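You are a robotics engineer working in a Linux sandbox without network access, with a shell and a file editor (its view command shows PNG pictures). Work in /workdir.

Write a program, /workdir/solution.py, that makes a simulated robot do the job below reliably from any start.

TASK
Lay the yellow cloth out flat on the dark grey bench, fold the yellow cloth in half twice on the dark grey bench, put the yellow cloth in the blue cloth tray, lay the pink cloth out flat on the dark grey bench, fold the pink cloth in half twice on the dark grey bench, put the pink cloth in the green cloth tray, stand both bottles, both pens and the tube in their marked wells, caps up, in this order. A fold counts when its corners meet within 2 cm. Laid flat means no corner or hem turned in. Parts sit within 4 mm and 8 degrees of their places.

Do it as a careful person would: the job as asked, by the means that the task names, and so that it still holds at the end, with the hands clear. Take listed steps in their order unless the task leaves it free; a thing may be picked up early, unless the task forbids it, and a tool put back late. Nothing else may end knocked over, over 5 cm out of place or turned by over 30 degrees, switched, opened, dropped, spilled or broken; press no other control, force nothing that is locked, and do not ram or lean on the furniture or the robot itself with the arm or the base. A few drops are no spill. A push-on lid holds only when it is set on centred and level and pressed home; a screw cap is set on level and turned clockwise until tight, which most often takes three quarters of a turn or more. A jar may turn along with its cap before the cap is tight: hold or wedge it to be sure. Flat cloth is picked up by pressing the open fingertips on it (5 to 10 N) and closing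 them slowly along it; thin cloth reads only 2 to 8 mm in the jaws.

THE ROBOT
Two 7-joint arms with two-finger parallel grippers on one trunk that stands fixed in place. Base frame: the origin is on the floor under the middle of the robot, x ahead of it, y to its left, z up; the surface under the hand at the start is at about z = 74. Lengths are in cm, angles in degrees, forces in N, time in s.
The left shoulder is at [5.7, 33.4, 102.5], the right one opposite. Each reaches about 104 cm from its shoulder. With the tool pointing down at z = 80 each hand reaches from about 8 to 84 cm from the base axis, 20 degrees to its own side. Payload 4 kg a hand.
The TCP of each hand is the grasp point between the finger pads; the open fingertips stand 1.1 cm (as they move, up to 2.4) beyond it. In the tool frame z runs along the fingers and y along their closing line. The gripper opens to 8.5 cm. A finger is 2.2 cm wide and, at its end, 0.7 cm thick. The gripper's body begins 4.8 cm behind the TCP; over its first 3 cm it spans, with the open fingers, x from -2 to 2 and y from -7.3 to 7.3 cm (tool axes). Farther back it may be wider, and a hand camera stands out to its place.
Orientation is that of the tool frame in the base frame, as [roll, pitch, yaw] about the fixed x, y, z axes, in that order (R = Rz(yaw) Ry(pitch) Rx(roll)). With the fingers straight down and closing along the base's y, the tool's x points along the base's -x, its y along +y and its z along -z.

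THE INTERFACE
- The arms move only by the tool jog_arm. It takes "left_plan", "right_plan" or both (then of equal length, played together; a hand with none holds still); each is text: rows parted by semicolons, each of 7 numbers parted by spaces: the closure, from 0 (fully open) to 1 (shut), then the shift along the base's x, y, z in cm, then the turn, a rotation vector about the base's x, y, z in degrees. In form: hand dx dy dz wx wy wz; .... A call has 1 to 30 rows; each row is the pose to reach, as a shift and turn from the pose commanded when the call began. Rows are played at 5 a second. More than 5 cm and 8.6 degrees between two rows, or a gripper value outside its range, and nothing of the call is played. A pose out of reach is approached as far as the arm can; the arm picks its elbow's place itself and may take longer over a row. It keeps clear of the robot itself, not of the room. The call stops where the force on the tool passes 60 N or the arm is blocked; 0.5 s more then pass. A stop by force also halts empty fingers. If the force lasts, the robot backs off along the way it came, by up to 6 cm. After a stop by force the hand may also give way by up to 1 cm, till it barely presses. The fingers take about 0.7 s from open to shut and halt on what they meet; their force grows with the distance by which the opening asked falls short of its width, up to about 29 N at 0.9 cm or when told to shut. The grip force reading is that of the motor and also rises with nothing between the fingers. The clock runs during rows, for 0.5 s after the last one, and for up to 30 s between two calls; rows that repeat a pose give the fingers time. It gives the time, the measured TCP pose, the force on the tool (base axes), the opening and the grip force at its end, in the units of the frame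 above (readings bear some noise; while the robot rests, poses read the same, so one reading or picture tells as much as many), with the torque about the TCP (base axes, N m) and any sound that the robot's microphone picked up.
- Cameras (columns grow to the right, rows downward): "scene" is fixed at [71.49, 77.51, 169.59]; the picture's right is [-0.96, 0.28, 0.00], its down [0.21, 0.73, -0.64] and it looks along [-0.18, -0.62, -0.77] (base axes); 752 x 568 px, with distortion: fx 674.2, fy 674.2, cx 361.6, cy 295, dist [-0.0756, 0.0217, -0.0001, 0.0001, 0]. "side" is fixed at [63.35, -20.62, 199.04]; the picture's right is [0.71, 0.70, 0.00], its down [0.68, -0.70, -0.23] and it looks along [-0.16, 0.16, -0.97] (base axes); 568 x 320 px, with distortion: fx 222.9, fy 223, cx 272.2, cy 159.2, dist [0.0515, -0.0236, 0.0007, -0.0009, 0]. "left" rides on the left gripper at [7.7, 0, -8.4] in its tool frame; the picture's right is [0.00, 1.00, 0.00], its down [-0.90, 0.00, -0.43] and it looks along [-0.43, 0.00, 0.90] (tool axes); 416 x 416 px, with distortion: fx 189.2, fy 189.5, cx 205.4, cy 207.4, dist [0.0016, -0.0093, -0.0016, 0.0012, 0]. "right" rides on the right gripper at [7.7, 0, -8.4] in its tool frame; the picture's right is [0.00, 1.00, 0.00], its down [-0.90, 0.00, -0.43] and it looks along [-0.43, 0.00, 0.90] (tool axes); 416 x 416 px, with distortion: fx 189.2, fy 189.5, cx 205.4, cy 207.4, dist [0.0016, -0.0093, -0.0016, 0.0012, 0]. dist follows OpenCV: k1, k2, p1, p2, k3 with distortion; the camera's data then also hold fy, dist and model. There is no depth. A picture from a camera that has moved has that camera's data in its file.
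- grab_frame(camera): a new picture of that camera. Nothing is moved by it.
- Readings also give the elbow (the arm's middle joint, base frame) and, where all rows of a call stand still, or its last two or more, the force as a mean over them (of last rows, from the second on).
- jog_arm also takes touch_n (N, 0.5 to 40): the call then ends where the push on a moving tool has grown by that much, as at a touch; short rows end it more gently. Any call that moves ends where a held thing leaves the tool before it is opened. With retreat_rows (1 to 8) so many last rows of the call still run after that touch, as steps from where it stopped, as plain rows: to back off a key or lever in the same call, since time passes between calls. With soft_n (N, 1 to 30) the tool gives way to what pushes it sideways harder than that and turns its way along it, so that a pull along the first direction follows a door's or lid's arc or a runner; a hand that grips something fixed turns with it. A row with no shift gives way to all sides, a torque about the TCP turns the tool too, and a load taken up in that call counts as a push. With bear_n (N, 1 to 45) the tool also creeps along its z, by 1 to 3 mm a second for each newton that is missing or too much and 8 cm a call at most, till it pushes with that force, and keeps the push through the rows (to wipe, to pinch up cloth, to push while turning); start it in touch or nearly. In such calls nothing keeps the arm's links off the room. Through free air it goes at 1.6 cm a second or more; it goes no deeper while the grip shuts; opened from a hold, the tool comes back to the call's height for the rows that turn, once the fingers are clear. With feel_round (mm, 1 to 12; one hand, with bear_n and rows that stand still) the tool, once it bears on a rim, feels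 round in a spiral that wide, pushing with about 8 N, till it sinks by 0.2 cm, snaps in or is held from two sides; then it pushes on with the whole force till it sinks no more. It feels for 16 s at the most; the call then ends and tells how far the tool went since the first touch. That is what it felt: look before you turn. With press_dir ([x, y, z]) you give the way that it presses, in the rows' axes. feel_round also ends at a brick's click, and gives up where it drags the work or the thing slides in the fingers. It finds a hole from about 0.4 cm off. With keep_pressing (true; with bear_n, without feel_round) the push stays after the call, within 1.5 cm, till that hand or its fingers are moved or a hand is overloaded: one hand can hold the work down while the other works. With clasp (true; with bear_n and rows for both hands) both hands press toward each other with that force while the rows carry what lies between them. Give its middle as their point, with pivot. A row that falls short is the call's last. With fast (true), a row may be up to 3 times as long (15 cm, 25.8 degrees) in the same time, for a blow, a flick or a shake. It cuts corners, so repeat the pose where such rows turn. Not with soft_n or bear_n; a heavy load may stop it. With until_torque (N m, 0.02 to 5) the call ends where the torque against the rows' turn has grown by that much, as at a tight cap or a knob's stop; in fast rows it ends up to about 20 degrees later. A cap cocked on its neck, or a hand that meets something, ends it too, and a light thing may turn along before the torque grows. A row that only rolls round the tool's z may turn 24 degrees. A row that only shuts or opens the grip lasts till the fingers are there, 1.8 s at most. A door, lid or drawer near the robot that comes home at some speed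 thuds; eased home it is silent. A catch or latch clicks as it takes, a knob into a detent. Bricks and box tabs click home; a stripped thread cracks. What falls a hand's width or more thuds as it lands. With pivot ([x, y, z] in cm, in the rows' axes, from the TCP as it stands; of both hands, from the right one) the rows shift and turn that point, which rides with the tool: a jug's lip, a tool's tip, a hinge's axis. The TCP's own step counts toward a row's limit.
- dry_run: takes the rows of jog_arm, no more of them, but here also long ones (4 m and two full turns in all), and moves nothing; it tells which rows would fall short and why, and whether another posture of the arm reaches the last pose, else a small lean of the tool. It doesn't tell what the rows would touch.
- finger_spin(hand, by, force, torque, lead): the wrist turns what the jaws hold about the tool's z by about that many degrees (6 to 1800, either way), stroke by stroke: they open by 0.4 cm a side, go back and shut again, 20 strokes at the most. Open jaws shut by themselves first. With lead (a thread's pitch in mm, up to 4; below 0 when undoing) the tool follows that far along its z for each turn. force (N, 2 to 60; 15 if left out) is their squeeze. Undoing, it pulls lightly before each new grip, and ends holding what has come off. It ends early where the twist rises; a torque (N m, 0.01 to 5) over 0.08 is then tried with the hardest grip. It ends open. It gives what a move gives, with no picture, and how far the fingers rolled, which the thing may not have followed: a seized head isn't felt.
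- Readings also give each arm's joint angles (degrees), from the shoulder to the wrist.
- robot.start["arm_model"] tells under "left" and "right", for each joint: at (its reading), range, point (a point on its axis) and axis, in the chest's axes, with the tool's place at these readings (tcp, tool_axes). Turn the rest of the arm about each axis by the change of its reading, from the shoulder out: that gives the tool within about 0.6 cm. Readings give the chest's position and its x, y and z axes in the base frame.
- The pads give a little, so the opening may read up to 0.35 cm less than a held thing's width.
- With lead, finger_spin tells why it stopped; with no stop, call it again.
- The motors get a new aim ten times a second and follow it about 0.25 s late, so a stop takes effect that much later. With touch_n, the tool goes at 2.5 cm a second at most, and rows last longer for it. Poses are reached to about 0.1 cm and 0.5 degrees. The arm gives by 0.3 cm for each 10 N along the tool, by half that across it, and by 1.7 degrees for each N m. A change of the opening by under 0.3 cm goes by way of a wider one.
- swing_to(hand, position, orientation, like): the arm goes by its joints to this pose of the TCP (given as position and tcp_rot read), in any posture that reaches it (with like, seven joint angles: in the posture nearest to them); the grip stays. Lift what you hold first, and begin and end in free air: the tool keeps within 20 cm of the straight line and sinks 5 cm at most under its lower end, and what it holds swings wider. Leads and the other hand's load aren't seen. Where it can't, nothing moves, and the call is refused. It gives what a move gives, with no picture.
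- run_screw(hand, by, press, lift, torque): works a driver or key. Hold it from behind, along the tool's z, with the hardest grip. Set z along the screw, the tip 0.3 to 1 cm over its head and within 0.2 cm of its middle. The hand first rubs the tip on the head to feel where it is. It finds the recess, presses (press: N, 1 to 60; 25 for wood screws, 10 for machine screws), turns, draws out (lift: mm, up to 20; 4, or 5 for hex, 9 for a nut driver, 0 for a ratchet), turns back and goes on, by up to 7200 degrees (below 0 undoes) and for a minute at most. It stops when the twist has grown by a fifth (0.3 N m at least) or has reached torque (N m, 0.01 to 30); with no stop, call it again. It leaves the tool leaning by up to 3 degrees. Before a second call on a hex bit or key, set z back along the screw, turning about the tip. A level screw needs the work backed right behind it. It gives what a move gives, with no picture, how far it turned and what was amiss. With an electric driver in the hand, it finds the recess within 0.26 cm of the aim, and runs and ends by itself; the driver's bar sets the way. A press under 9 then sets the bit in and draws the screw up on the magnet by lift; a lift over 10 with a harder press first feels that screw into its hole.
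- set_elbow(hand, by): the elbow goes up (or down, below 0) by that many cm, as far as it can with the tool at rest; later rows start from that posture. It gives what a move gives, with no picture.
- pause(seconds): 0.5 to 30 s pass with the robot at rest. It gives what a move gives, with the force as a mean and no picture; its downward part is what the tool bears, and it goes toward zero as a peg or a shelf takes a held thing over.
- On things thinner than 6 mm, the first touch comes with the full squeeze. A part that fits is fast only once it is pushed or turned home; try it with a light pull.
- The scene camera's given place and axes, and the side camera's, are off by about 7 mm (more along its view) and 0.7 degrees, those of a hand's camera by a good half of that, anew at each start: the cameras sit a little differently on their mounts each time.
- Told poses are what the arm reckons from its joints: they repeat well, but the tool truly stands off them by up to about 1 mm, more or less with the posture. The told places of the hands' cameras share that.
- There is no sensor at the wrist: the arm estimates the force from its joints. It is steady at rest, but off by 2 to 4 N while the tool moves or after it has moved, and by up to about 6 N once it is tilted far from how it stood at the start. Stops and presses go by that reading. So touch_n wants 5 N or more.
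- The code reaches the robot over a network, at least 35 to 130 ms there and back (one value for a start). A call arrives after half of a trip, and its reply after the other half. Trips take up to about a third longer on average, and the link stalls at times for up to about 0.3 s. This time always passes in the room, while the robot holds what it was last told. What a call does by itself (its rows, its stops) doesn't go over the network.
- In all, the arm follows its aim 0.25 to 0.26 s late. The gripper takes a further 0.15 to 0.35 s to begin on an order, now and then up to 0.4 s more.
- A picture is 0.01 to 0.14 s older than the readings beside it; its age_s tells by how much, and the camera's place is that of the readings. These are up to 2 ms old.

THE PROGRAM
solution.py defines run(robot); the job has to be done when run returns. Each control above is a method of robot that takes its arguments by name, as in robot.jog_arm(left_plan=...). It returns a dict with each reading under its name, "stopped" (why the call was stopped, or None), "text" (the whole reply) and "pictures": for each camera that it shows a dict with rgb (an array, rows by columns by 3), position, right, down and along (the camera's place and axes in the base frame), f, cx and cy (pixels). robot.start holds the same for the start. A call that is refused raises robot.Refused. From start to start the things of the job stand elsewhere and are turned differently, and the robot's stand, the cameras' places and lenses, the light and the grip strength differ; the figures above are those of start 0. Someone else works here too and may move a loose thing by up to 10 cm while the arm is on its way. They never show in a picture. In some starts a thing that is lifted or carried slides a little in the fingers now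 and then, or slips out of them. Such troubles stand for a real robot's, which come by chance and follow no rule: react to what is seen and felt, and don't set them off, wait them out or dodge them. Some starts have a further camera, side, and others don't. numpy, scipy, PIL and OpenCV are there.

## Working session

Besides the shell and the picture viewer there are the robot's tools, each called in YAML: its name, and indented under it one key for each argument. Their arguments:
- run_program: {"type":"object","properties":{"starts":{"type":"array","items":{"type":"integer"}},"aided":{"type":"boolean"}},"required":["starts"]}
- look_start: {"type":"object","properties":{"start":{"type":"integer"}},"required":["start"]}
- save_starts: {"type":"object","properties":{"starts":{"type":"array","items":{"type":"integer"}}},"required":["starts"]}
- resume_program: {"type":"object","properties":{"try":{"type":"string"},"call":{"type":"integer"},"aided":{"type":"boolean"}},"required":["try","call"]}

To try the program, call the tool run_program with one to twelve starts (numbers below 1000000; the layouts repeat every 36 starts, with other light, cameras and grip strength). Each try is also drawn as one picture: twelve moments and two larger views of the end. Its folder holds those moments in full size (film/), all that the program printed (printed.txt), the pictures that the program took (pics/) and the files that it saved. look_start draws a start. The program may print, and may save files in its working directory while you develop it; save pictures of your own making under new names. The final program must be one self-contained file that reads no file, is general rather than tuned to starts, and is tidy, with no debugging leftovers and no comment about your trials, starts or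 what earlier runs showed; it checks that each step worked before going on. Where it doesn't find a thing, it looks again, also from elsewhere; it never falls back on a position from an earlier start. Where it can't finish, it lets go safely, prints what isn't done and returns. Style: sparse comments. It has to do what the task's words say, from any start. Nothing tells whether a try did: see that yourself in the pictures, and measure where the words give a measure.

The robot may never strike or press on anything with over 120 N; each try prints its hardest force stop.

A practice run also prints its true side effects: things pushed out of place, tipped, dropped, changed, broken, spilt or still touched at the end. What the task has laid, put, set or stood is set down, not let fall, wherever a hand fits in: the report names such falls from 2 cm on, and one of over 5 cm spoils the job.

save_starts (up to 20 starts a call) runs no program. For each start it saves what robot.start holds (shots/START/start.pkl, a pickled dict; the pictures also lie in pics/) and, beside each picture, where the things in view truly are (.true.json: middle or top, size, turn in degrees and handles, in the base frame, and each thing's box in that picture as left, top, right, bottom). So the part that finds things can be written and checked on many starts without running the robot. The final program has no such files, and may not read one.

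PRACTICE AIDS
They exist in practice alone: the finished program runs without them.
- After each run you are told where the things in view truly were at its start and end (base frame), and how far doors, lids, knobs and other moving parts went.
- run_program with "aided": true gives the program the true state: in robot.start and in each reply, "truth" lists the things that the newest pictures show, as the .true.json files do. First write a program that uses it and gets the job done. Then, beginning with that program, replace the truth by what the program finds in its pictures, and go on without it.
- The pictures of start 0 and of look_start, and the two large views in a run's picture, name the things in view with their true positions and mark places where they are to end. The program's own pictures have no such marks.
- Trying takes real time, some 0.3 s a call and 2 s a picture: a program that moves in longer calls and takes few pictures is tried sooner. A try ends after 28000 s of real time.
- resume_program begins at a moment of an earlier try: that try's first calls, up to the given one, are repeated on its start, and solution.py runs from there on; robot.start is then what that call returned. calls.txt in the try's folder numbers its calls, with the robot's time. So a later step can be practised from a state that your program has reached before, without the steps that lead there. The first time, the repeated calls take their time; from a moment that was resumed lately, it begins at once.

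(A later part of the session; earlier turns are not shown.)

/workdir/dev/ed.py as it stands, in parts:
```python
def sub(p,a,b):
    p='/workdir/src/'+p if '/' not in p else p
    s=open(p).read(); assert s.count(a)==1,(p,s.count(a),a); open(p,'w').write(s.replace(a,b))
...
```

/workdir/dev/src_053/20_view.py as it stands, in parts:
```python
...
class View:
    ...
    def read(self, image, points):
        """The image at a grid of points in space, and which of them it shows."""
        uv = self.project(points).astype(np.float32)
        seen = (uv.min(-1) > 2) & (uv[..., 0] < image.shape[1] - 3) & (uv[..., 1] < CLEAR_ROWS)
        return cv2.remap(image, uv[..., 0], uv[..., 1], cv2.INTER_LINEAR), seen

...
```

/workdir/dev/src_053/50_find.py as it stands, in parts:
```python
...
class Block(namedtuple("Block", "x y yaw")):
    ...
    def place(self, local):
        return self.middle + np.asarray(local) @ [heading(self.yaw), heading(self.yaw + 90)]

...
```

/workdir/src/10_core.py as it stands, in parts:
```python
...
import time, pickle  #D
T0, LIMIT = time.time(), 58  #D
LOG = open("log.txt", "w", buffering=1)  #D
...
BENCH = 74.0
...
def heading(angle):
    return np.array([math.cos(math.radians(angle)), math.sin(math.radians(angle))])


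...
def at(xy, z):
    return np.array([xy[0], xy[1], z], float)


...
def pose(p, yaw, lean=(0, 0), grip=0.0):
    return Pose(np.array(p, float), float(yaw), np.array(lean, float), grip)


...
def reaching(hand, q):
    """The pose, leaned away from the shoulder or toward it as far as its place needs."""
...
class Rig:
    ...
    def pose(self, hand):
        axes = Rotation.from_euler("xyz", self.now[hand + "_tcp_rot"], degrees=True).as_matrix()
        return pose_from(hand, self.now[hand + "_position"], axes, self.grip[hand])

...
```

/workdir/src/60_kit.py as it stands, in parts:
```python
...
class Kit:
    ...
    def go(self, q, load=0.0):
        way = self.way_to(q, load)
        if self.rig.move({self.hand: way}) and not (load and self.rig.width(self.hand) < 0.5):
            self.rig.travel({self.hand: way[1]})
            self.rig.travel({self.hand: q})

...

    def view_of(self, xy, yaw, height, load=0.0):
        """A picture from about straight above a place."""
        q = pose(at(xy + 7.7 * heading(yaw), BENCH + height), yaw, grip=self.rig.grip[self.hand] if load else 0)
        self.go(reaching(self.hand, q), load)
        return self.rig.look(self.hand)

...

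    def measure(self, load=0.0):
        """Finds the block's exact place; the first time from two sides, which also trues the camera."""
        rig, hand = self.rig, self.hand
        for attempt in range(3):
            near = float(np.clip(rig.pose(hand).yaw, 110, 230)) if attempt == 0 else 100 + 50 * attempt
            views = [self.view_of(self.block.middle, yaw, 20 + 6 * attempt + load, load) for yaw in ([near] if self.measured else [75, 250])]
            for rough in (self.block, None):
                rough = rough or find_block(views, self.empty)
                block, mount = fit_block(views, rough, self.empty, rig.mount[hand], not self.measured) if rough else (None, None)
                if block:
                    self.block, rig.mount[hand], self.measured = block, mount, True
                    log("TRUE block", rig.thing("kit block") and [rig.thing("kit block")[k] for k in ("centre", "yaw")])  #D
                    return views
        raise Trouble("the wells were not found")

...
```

```bash
cd /workdir && cat dev/mock.py; cat dev/build.py
```

```text
"""Crude offline robot, only to catch exceptions and slow planning.  python3 dev/mock.py LAYOUT"""
import sys,json,pickle,os,time,numpy as np,cv2
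from scipy.spatial.transform import Rotation as R
os.chdir('/workdir/v')
S={}
exec(compile(open('/workdir/solution.py').read(),'/workdir/solution.py','exec'),S)
COL={'white':(235,235,235),'blue':(40,90,200),'red':(200,45,35),'orange':(230,160,30),'black':(20,20,20),'green':(40,160,80),'yellow':(235,200,50),'pink':(235,140,155)}
class Refused(Exception): pass
class Mock:
    Refused=Refused
    def __init__(s,n):
        s.T=json.load(open(f'/workdir/shots/{n}/all.json')); st=pickle.load(open(f'/workdir/shots/{n}/start.pkl','rb'))
        s.cam=st['pictures']['left']; s.clock=0
        s.P={h:np.array(st[h+'_position'],float) for h in ('left','right')}
        s.R={h:R.from_euler('xyz',st[h+'_tcp_rot'],degrees=True).as_matrix() for h in s.P}
        s.W={h:8.5 for h in s.P}; s.held={h:None for h in s.P}
        s.items={}
        for k in S['KIT']:
            t=s.T[k.name]; ax=np.array([0,0,1.]) if t['tilt']<45 else np.append(S['heading'](t['yaw']-90),0)
            s.items[k.name]=[k,np.array(t['centre'])-ax*k.cap.high/2,ax]
        s.cloth={c:np.array(s.T[c+' cloth']['corners'])[:,:2] for c in ('yellow','pink')}
        for c in s.cloth: s.cloth[c]=s.cloth[c].mean(0)+np.array([[-10,-6],[10,-5],[7,7],[-8,6]])
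        s.stage={'yellow':0,'pink':0}
        rng=np.random.default_rng(0); s.dots=np.c_[rng.uniform(25,100,500),rng.uniform(-55,55,500),np.full(500,74.)]
        s.start=s.reply(); s.start['pictures']={h:s.pic(h) for h in s.P}
    def reply(s,**k):
        r={'stopped':None,'text':'','clock':s.clock,'pictures':{},'truth':[v for v in s.T.values()],**k}
        for h in s.P:
            r.update({h+'_position':s.P[h].tolist(),h+'_tcp_rot':R.from_matrix(s.R[h]).as_euler('xyz',degrees=True).tolist(),h+'_force':[0,0,0],h+'_moment':[0,0,0],h+'_gripper_width':s.W[h],h+'_grip_force':25 if s.held[h] else 0,h+'_joint angles':[0]*6+[146-S['SIDE'][h]*S['pose_from'](h,s.P[h],s.R[h],0).yaw],h+'_elbow':[0,0,0]})
        return r
    def pic(s,h):
        A=s.R[h]; p=dict(s.cam); p.update(position=s.P[h]+A@[7.7,0,-8.4],right=A@[0,1,0],down=A@[-.9026,0,-.4306],along=A@[-.4306,0,.9026],rgb=None)
        v=S['View'](p,h,np.zeros(6)); im=np.full((832,832,3),80,np.uint8)
        def poly(pts,c):
            pts=np.array(pts,float).reshape(-1,3)
            if ((pts-v.place)@v.axes[:,2]).min()<2: return
            uv=v.project(pts)*2+.5
            if np.abs(uv).max()<6000: cv2.fillConvexPoly(im,cv2.convexHull(np.round(uv*8).astype(np.int32)),c,cv2.LINE_8,3)
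        ring=np.array([S['heading'](a) for a in range(0,360,15)])
        for d in s.dots: poly(d+np.c_[ring[::4]*.4,np.zeros(6)],(110,110,110))
        for c in ('blue','green'):
            t=s.T[c+' cloth tray']; poly([[t['centre'][0]+a,t['centre'][1]+b,76.5] for a in(-9.75,9.75) for b in(-9.75,9.75)],COL[c])
        for c,q in s.cloth.items(): poly(np.c_[q,np.full(len(q),74.2)],COL[c])
        t=s.T['kit block']; B=S['Block'](*t['centre'][:2],t['yaw'])
        poly([[*B.place([a,b]),77] for a in(-8.5,8.5) for b in(-5.5,5.5)],COL['white'])
        for k in S['KIT']:
            poly(np.c_[B.place(k.well)+ring*(k.body.radius+.12),np.full(24,77)],(90,90,90))
            poly([[*B.place(np.add(k.well,[a,b-k.body.radius-.8])),77] for a in(-2,2) for b in(-.45,.45)],COL[k.body.colour])
        for k,f,ax in sorted(s.items.values(),key=lambda i:-np.linalg.norm(i[1]-v.place)):
            u=S['unit'](np.cross(ax,[1,.1,.1])); rr=ring@[u,np.cross(ax,u)]
            for part in (k.body,k.cap):
                poly([f+ax*z+rr*part.radius for z in(max(part.low,2.5*(ax[2]>.9 and f[2]>74.3)),part.high)],(95,95,95) if part.colour=='white' else COL[part.colour])
                if ax[2]>.5: poly(f+ax*part.high+rr*part.radius,COL[part.colour])
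        p['rgb']=cv2.resize(im,(416,416),interpolation=cv2.INTER_AREA); return p
    def grab_frame(s,camera): s.clock+=.1; return s.reply(pictures={camera:s.pic(camera)} if camera in s.P else {})
    def swing_to(s,hand,position,orientation,like=None):
        s.P[hand]=np.array(position,float); s.R[hand]=R.from_euler('xyz',orientation,degrees=True).as_matrix(); print('swing',hand); return s.reply()
    def dry_run(s,**k): return s.reply()
    def pause(s,seconds): s.clock+=seconds; return s.reply()
    def jog_arm(s,**k):
        plans={h:np.array([r.split() for r in k[h+'_plan'].split(';')],float) for h in s.P if h+'_plan' in k}
        assert len({len(p) for p in plans.values()})==1,'unequal'
        s.clock+=.2*len(next(iter(plans.values())))+.5
        for h,rows in plans.items():
            assert len(rows)<=30 and np.isfinite(rows).all() and rows[:,0].min()>=0 and rows[:,0].max()<=1
            p0,R0=s.P[h].copy(),s.R[h].copy()
            for r in rows:
                p,A=p0+r[1:4],R.from_rotvec(r[4:],degrees=True).as_matrix()@R0
                if 'bear_n' in k: p[2]=74+S['tip_length'](8.5*(1-r[0])) if not isinstance(s.held[h],tuple) else p[2]
                else: assert np.linalg.norm(p-s.P[h])<=(15 if k.get('fast') else 5.001),('step',np.linalg.norm(p-s.P[h]))
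                assert np.degrees(R.from_matrix(A@s.R[h].T).magnitude())<=8.6,'turn'
                if np.linalg.norm(p-30.95*A[:,2]-S['SHOULDER'][h])>72.5: print('OUT OF REACH',h,p)
                s.P[h],s.R[h]=p,A; w=8.5*(1-r[0]); H=s.held[h]
                if isinstance(H,tuple):
                    it=s.items[H[0]]; it[1],it[2]=p+A@H[1],A@H[2]
                    if w>2*it[0].body.radius+.3:
                        s.held[h]=None; print('  released',H[0],it[1].round(2),it[2].round(2))
                    else: w=2*it[0].body.radius
                elif H:
                    if w>1.5:
                        s.held[h]=None
                        if not any(s.held.values()): s.next(H,p)
                    else: w=.3
                else:
                    for n,(kd,f,ax) in s.items.items():
                        d=p-f; t=d@ax
                        if 0<t<kd.cap.high and np.linalg.norm(d-t*ax)<3 and abs((d-t*ax)@A[:,1])<1 and w<2*kd.body.radius: s.held[h]=(n,A.T@(f-p),A.T@ax); w=2*kd.body.radius
                    for c,q in s.cloth.items():
                        if not s.held[h] and w<.3 and np.ptp(rows[:,0])>.03 and np.abs(rows[:,1:3]).max()<.3 and p[2]<79 and cv2.pointPolygonTest(q.astype(np.float32),tuple(p[:2]),True)>-1: s.held[h]=c; w=.3; s.hands=sum(map(bool,s.held.values()))
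                s.W[h]=w
        if len(plans)==2 or True:
            g=S['gap'](*(S['pose_from'](h,s.P[h],s.R[h],1-s.W[h]/8.5).spheres() for h in s.P))
            if g<0: print('HANDS TOUCH',round(g,2),s.P)
        return s.reply()
    def next(s,c,p):
        m=(s.P['left']+s.P['right'])[:2]/2; sq=lambda a,b,t=0:np.array([[-a,-b],[a,-b],[a,b],[-a,b]])/2@R.from_euler('z',t,degrees=True).as_matrix()[:2,:2]
        if s.hands==1:
            s.cloth[c]=s.cloth[c]-s.cloth[c].mean(0)+p[:2]+([0,7.5] if s.stage[c]>3 else [0,5])
        else:
            s.stage[c]+=1; n=s.stage[c]; z=np.array([48,m[1]+5*(n>4)])
            s.cloth[c]={1:z+[[-10,-11],[12,-11],[12,9],[0,12],[-5,5]],2:z+[[-10,-13.7],[12,-13.7],[12,13.7],[-3,13.7]],3:z+sq(27.5,27.5,3),4:z+sq(13.7,27.5,2)}.get(n,z+sq(13.7,13.7,2))
        print('  cloth',c,'stage',s.stage[c],s.cloth[c].mean(0).round(1))
m=Mock(int(sys.argv[1])); t=time.time()
S['run'](m); print('done clock %.0f real %.0f'%(m.clock,time.time()-t))
import sys,glob,re
# build.py [final] [extra files...] -> solution.py
args=sys.argv[1:]
final='final' in args
extra=[a for a in args if a!='final']
txt=''.join(open(f).read() for f in sorted(glob.glob('/workdir/src/*.py')))
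for f in extra: txt+='\n'+open(f).read()
if final:
    txt=''.join(l for l in txt.splitlines(True) if not l.rstrip().endswith('#D'))
    txt=re.sub(r'\n{4,}','\n\n\n',txt).rstrip()+'\n'
compile(txt,'solution.py','exec')
open('/workdir/solution.py','w').write(txt)
```

```bash
cd /workdir && grep -v '^#' v/log.txt | cut -c1-170 | sed -n 1,70p
```

```text
mount [-0.01, 0.02, -0.03, 0.01, 0.0, -0.02] marks 377 median gap 0.01
mount [-0.01, -0.04, -0.01, -0.01, 0.01, -0.02] marks 205 median gap 0.01
zone [49.5, -2.1] 28.5
block [65.3, 35.7, 260.0] 0.82
find alcohol bottle [52.52, 34.09, 78.7] [0.0, 0.0, 1.0] 0.87 [0.83, 0.96, 0.83]
find cleaner bottle [28.83, 45.27, 78.75] [0.0, 0.0, 1.0] 0.88 [0.97, 0.97, 0.68]
find flux pen [45.41, 37.44, 74.8] [0.39, -0.92, 0.0] 0.82 [0.98, 0.91, 0.56]
find oil pen [36.56, 33.54, 74.8] [-0.05, -1.0, 0.0] 0.82 [0.98, 0.92, 0.56]
find swab tube [34.88, 43.2, 78.1] [0.0, 0.0, 1.0] 0.86 [0.97, 0.98, 0.63]
SEEN pink area 205 notch 0.54 [11.8, 19.5, 12.0, 14.5] dent 0.18 whole  TRUE 0.28 79.9 [7.8, 15.0, 15.6, 7.6] at [[59.9, -13.2, 74.1], [67.1, -10.2, 74.1], [81.9, -12.4, 
PARK 11.5
SEEN pink area 203 notch 0.23 [11.8, 19.4, 11.8, 14.6] dent 0.15 whole  TRUE 0.28 79.9 [7.8, 15.0, 15.6, 7.6] at [[59.9, -13.2, 74.1], [67.1, -10.2, 74.1], [81.9, -12.4, 
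PARK 23.5
SEEN pink area 202 notch 0.22 [11.7, 19.4, 11.9, 14.6] dent 0.17 whole  TRUE 0.28 79.9 [7.8, 15.0, 15.6, 7.6] at [[59.9, -13.2, 74.1], [67.1, -10.2, 74.1], [81.9, -12.4, 
PARK 23.3
DONE freeing the bench
SEEN yellow area 211 notch 0.15 [12.0, 19.8, 12.2, 14.8] dent 0.15 whole  TRUE 0.29 79.6 [8.5, 16.9, 11.8, 8.9] at [[54.1, 14.6, 74.1], [54.3, 6.1, 74.1], [70.7, 10.0, 74
ROUND stale 0 [([69.6, 8.9], True), ([54.8, 8.1], True)]
LAY whole False way 1.0 span 15.79 taut 31.5 flip False
SEEN yellow area 396 notch 2.05 [21.9, 19.8, 14.6, 24.4] dent 1.14 whole  TRUE 0.29 79.6 [8.5, 16.9, 11.8, 8.9] at [[54.1, 14.6, 74.1], [54.3, 6.1, 74.1], [70.7, 10.0, 74
ROUND stale 0 [([41.6, -9.1], True), ([58.0, -9.1], True)]
LAY whole False way -1.0 span 16.72 taut 31.5 flip False
SEEN yellow area 511 notch 0.2 [21.8, 27.4, 14.8, 28.3] dent 0.16 whole  TRUE 0.29 79.6 [8.5, 16.9, 11.8, 8.9] at [[54.1, 14.6, 74.1], [54.3, 6.1, 74.1], [70.7, 10.0, 74.
ROUND stale 0 [([55.9, 9.8], True), ([55.9, -14.0], True)]
LAY whole True way 1.0 span 23.8 taut 25.5 flip False
SEEN yellow area 753 notch 0.24 [27.2, 27.2, 27.2, 27.2] dent 0.21 whole FLAT TRUE 0.29 79.6 [8.5, 16.9, 11.8, 8.9] at [[54.1, 14.6, 74.1], [54.3, 6.1, 74.1], [70.7, 10.0
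CORNER 0 [34.98, 12.14] size 0.1 true in 10.93 side 15.88 z 0.0
CORNER 1 [33.51, -15.09] size 0.13 true in 29.62 side 1.91 z 0.0
CORNER 3 [62.19, 10.62] size 0.01 true in -5.06 side -5.64 z 0.2
CORNER 1 [60.79, -16.6] size 0.14 true in 21.25 side -10.3 z 0.0
FOLD True variant 1 [([48.5, 9.6, 76.3], 87, [-0.0, -0.0]), ([47.3, -14.0, 76.3], -93, [-0.0, -0.0])]
UNMOVED 0.0
MIDDLE left -13.95 13.75 pleat 0.0
MIDDLE right -13.9 13.75 pleat 0.0
RUNWAY 0.08 [38.0, -1.1] [-1.0, 0.0] 28
SPY hanging 79.6 [[54.1, 14.6, 74.1], [54.3, 6.1, 74.1], [70.7, 10.0, 74.1], [62.2, 18.2, 74.3]]
SEEN yellow area 373 notch 0.18 [13.4, 27.4, 13.4, 27.2] dent 0.18 whole  TRUE 0.29 79.6 [8.5, 16.9, 11.8, 8.9] at [[54.1, 14.6, 74.1], [54.3, 6.1, 74.1], [70.7, 10.0, 74
FOLD False variant 1 [([42.1, -0.9, 76.5], 178, [16.0, -1.0]), ([53.8, -1.4, 76.5], -182, [-16.0, 1.0])]
UNMOVED 0.0
MIDDLE left -13.8 13.7 pleat 0.0
MIDDLE right -13.8 13.65 pleat 0.0
RUNWAY 1.19 [50.0, -6.6] [0.0, -1.0] 28
SPY hanging 79.6 [[54.1, 14.6, 74.1], [54.3, 6.1, 74.1], [70.7, 10.0, 74.1], [62.2, 18.2, 74.3]]
SEEN yellow area 183 notch 0.29 [13.4, 13.5, 13.4, 13.2] dent 0.16 whole  TRUE 0.29 79.6 [8.5, 16.9, 11.8, 8.9] at [[54.1, 14.6, 74.1], [54.3, 6.1, 74.1], [70.7, 10.0, 74
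NOSE [47.78, -8.8] [-0.03, -1.0] lacking 0.5
SEEN yellow area 126 notch 0.22 [8.9, 13.2, 9.4, 13.2] dent 0.14 CUT  TRUE 0.29 79.6 [8.5, 16.9, 11.8, 8.9] at [[54.1, 14.6, 74.1], [54.3, 6.1, 74.1], [70.7, 10.0, 74.1],
STOWED [64.3, -29.5] [50.39, -2.89] margin -25.0
SEEN yellow area 183 notch 0.21 [13.4, 13.1, 13.4, 13.5] dent 0.16 whole  TRUE 0.29 79.6 [8.5, 16.9, 11.8, 8.9] at [[54.1, 14.6, 74.1], [54.3, 6.1, 74.1], [70.7, 10.0, 74
NOSE [47.81, -8.8] [-0.03, -1.0] lacking 0.5
SEEN yellow area 126 notch 0.22 [8.9, 13.2, 9.4, 13.2] dent 0.14 CUT  TRUE 0.29 79.6 [8.5, 16.9, 11.8, 8.9] at [[54.1, 14.6, 74.1], [54.3, 6.1, 74.1], [70.7, 10.0, 74.1],
STOWED [64.3, -29.5] [50.39, -2.89] margin -25.0
SEEN yellow area 183 notch 0.22 [13.3, 13.4, 13.4, 13.3] dent 0.15 whole  TRUE 0.29 79.6 [8.5, 16.9, 11.8, 8.9] at [[54.1, 14.6, 74.1], [54.3, 6.1, 74.1], [70.7, 10.0, 74
NOSE [47.79, -8.84] [-0.03, -1.0] lacking 0.54
SEEN yellow area 126 notch 0.22 [8.9, 13.2, 9.4, 13.2] dent 0.14 CUT  TRUE 0.29 79.6 [8.5, 16.9, 11.8, 8.9] at [[54.1, 14.6, 74.1], [54.3, 6.1, 74.1], [70.7, 10.0, 74.1],
STOWED [64.3, -29.5] [50.39, -2.89] margin -25.0
SEEN yellow area 183 notch 0.22 [13.4, 13.4, 13.4, 13.3] dent 0.16 whole  TRUE 0.29 79.6 [8.5, 16.9, 11.8, 8.9] at [[54.1, 14.6, 74.1], [54.3, 6.1, 74.1], [70.7, 10.0, 74
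NOSE [47.81, -8.84] [-0.03, -1.0] lacking 0.54
SEEN yellow area 126 notch 0.22 [8.9, 13.2, 9.4, 13.2] dent 0.14 CUT  TRUE 0.29 79.6 [8.5, 16.9, 11.8, 8.9] at [[54.1, 14.6, 74.1], [54.3, 6.1, 74.1], [70.7, 10.0, 74.1],
STOWED [64.3, -29.5] [50.39, -2.89] margin -25.0
SEEN yellow area 183 notch 0.22 [13.3, 13.4, 13.4, 13.3] dent 0.15 whole  TRUE 0.29 79.6 [8.5, 16.9, 11.8, 8.9] at [[54.1, 14.6, 74.1], [54.3, 6.1, 74.1], [70.7, 10.0, 74
NOSE [47.78, -8.84] [-0.03, -1.0] lacking 0.54
SEEN yellow area 126 notch 0.22 [8.9, 13.2, 9.4, 13.2] dent 0.14 CUT  TRUE 0.29 79.6 [8.5, 16.9, 11.8, 8.9] at [[54.1, 14.6, 74.1], [54.3, 6.1, 74.1], [70.7, 10.0, 74.1],
STOWED [64.3, -29.5] [50.39, -2.89] margin -25.0
SEEN yellow area 183 notch 0.22 [13.4, 13.4, 13.4, 13.3] dent 0.15 whole  TRUE 0.29 79.6 [8.5, 16.9, 11.8, 8.9] at [[54.1, 14.6, 74.1], [54.3, 6.1, 74.1], [70.7, 10.0, 74
NOSE [47.8, -8.84] [-0.03, -1.0] lacking 0.54
SEEN yellow area 126 notch 0.22 [8.9, 13.2, 9.4, 13.2] dent 0.14 CUT  TRUE 0.29 79.6 [8.5, 16.9, 11.8, 8.9] at [[54.1, 14.6, 74.1], [54.3, 6.1, 74.1], [70.7, 10.0, 74.1],
STOWED [64.3, -29.5] [50.39, -2.89] margin -25.0
SEEN yellow area 183 notch 0.22 [13.3, 13.4, 13.4, 13.4] dent 0.15 whole  TRUE 0.29 79.6 [8.5, 16.9, 11.8, 8.9] at [[54.1, 14.6, 74.1], [54.3, 6.1, 74.1], [70.7, 10.0, 74
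NOSE [47.78, -8.84] [-0.03, -1.0] lacking 0.54
SEEN yellow area 126 notch 0.22 [8.9, 13.2, 9.4, 13.2] dent 0.14 CUT  TRUE 0.29 79.6 [8.5, 16.9, 11.8, 8.9] at [[54.1, 14.6, 74.1], [54.3, 6.1, 74.1], [70.7, 10.0, 74.1],
```

```bash
cd /workdir && sed -i 's/z=np.array(\[48,m\[1\]+5\*(n>4)\])/z=np.array([48,m[1]+7*(n>4)])/' dev/mock.py && (python3 dev/mock.py 4 2>&1 | tail -30 ) && (python3 dev/mock.py 2 2>&1 | tail -30)
```

```text
  cloth pink stage 0 [82.5 -5.1]
  cloth pink stage 0 [82.5 -5.1]
  cloth yellow stage 1 [49.8 -1.3]
  cloth yellow stage 2 [50.8 -2.1]
  cloth yellow stage 3 [48.  -2.1]
  cloth yellow stage 4 [48.  -1.1]
  cloth yellow stage 5 [48. -0.]
  cloth yellow stage 5 [ 64.2 -28.5]
  cloth pink stage 1 [49.8 -1.3]
  cloth pink stage 2 [50.8 -2.1]
  cloth pink stage 3 [48.  -2.1]
  cloth pink stage 4 [48.  -1.1]
  cloth pink stage 5 [48. -0.]
  cloth pink stage 5 [ 41.8 -28.5]
  released alcohol bottle [68.84 40.38 74.2 ] [ 0. -0.  1.]
  released cleaner bottle [67.85 34.86 74.15] [-0. -0.  1.]
  released flux pen [63.31 38.57 74.16] [-0. -0.  1.]
  released oil pen [62.35 32.96 74.16] [-0.   -0.01  1.  ]
  released swab tube [66.91 29.47 74.2 ] [ 0. -0.  1.]
done clock 513 real 23
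  released alcohol bottle [49.02 11.09 73.9 ] [-0.  0.  1.]
  cloth pink stage 0 [ 82.5 -15.1]
  cloth pink stage 0 [ 82.5 -15.1]
  cloth yellow stage 1 [ 49.8 -11.3]
  cloth yellow stage 2 [ 50.8 -12.1]
  cloth yellow stage 3 [ 48.  -12.1]
  cloth yellow stage 4 [ 48.  -11.1]
  cloth yellow stage 5 [48.  -9.7]
  cloth yellow stage 5 [ 64.2 -38.5]
  cloth pink stage 1 [ 49.8 -11.3]
  cloth pink stage 2 [ 50.8 -12.1]
  cloth pink stage 3 [ 48.  -12.1]
  cloth pink stage 4 [ 48.  -11.1]
  cloth pink stage 5 [48.  -9.7]
  cloth pink stage 5 [ 41.8 -38.5]
  released alcohol bottle [60.03 30.89 74.1 ] [-0.  0.  1.]
  released cleaner bottle [58.6  25.45 74.15] [-0.  0.  1.]
  released flux pen [54.38 29.53 74.16] [-0. -0.  1.]
  released oil pen [52.89 23.98 74.19] [ 0. -0.  1.]
  released swab tube [57.18 20.15 74.2 ] [-0.  0.  1.]
done clock 528 real 25
```

```bash
cd /workdir && ls runs | grep -E '^05[0-3]' | tr '\n' ' '; python3 - <<'E'
exec(open('/workdir/dev/ed.py').read())
f='/workdir/src/60_kit.py'
sub(f,'''    def view_of(self, xy, yaw, height, load=0.0):
        """A picture from about straight above a place."""
        q = pose(at(xy + 7.7 * heading(yaw), BENCH + height), yaw, grip=self.rig.grip[self.hand] if load else 0)
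        self.go(reaching(self.hand, q), load)
''','''    def view_of(self, xy, yaw, height):
        """A picture from about straight above a place."""
        self.go(reaching(self.hand, pose(at(xy + 7.7 * heading(yaw), BENCH + height), yaw)))
''')
sub(f,'def measure(self, load=0.0):','def measure(self):')
sub(f,'20 + 6 * attempt + load, load)','20 + 6 * attempt)')
sub('/workdir/src/10_core.py','time.time(), 58','time.time(), 72')
E
python3 dev/build.py && python3 dev/mock.py 9 2>&1 | tail -8
```

```text
050_start1 050_start11 050_start14 050_start20 050_start26 050_start30 050_start33 050_start44 050_start47 050_start5 050_start52 050_start59 051_start11 052_start11 053_start0 053_start13 053_start17 053_start2 053_start21 053_start24 053_start28 053_start3 053_start35 053_start4 053_start7 053_start9   cloth pink stage 5 [48. -5.]
  cloth pink stage 5 [ 41.8 -33.5]
  released alcohol bottle [62.32 30.24 74.2 ] [-0. -0.  1.]
  released cleaner bottle [64.04 35.66 74.15] [-0.  0.  1.]
  released flux pen [68.12 31.2  74.07] [0. 0. 1.]
  released oil pen [69.83 36.75 74.17] [-0. -0.  1.]
  released swab tube [65.72 40.87 74.1 ] [-0.  0.  1.]
done clock 538 real 25
```

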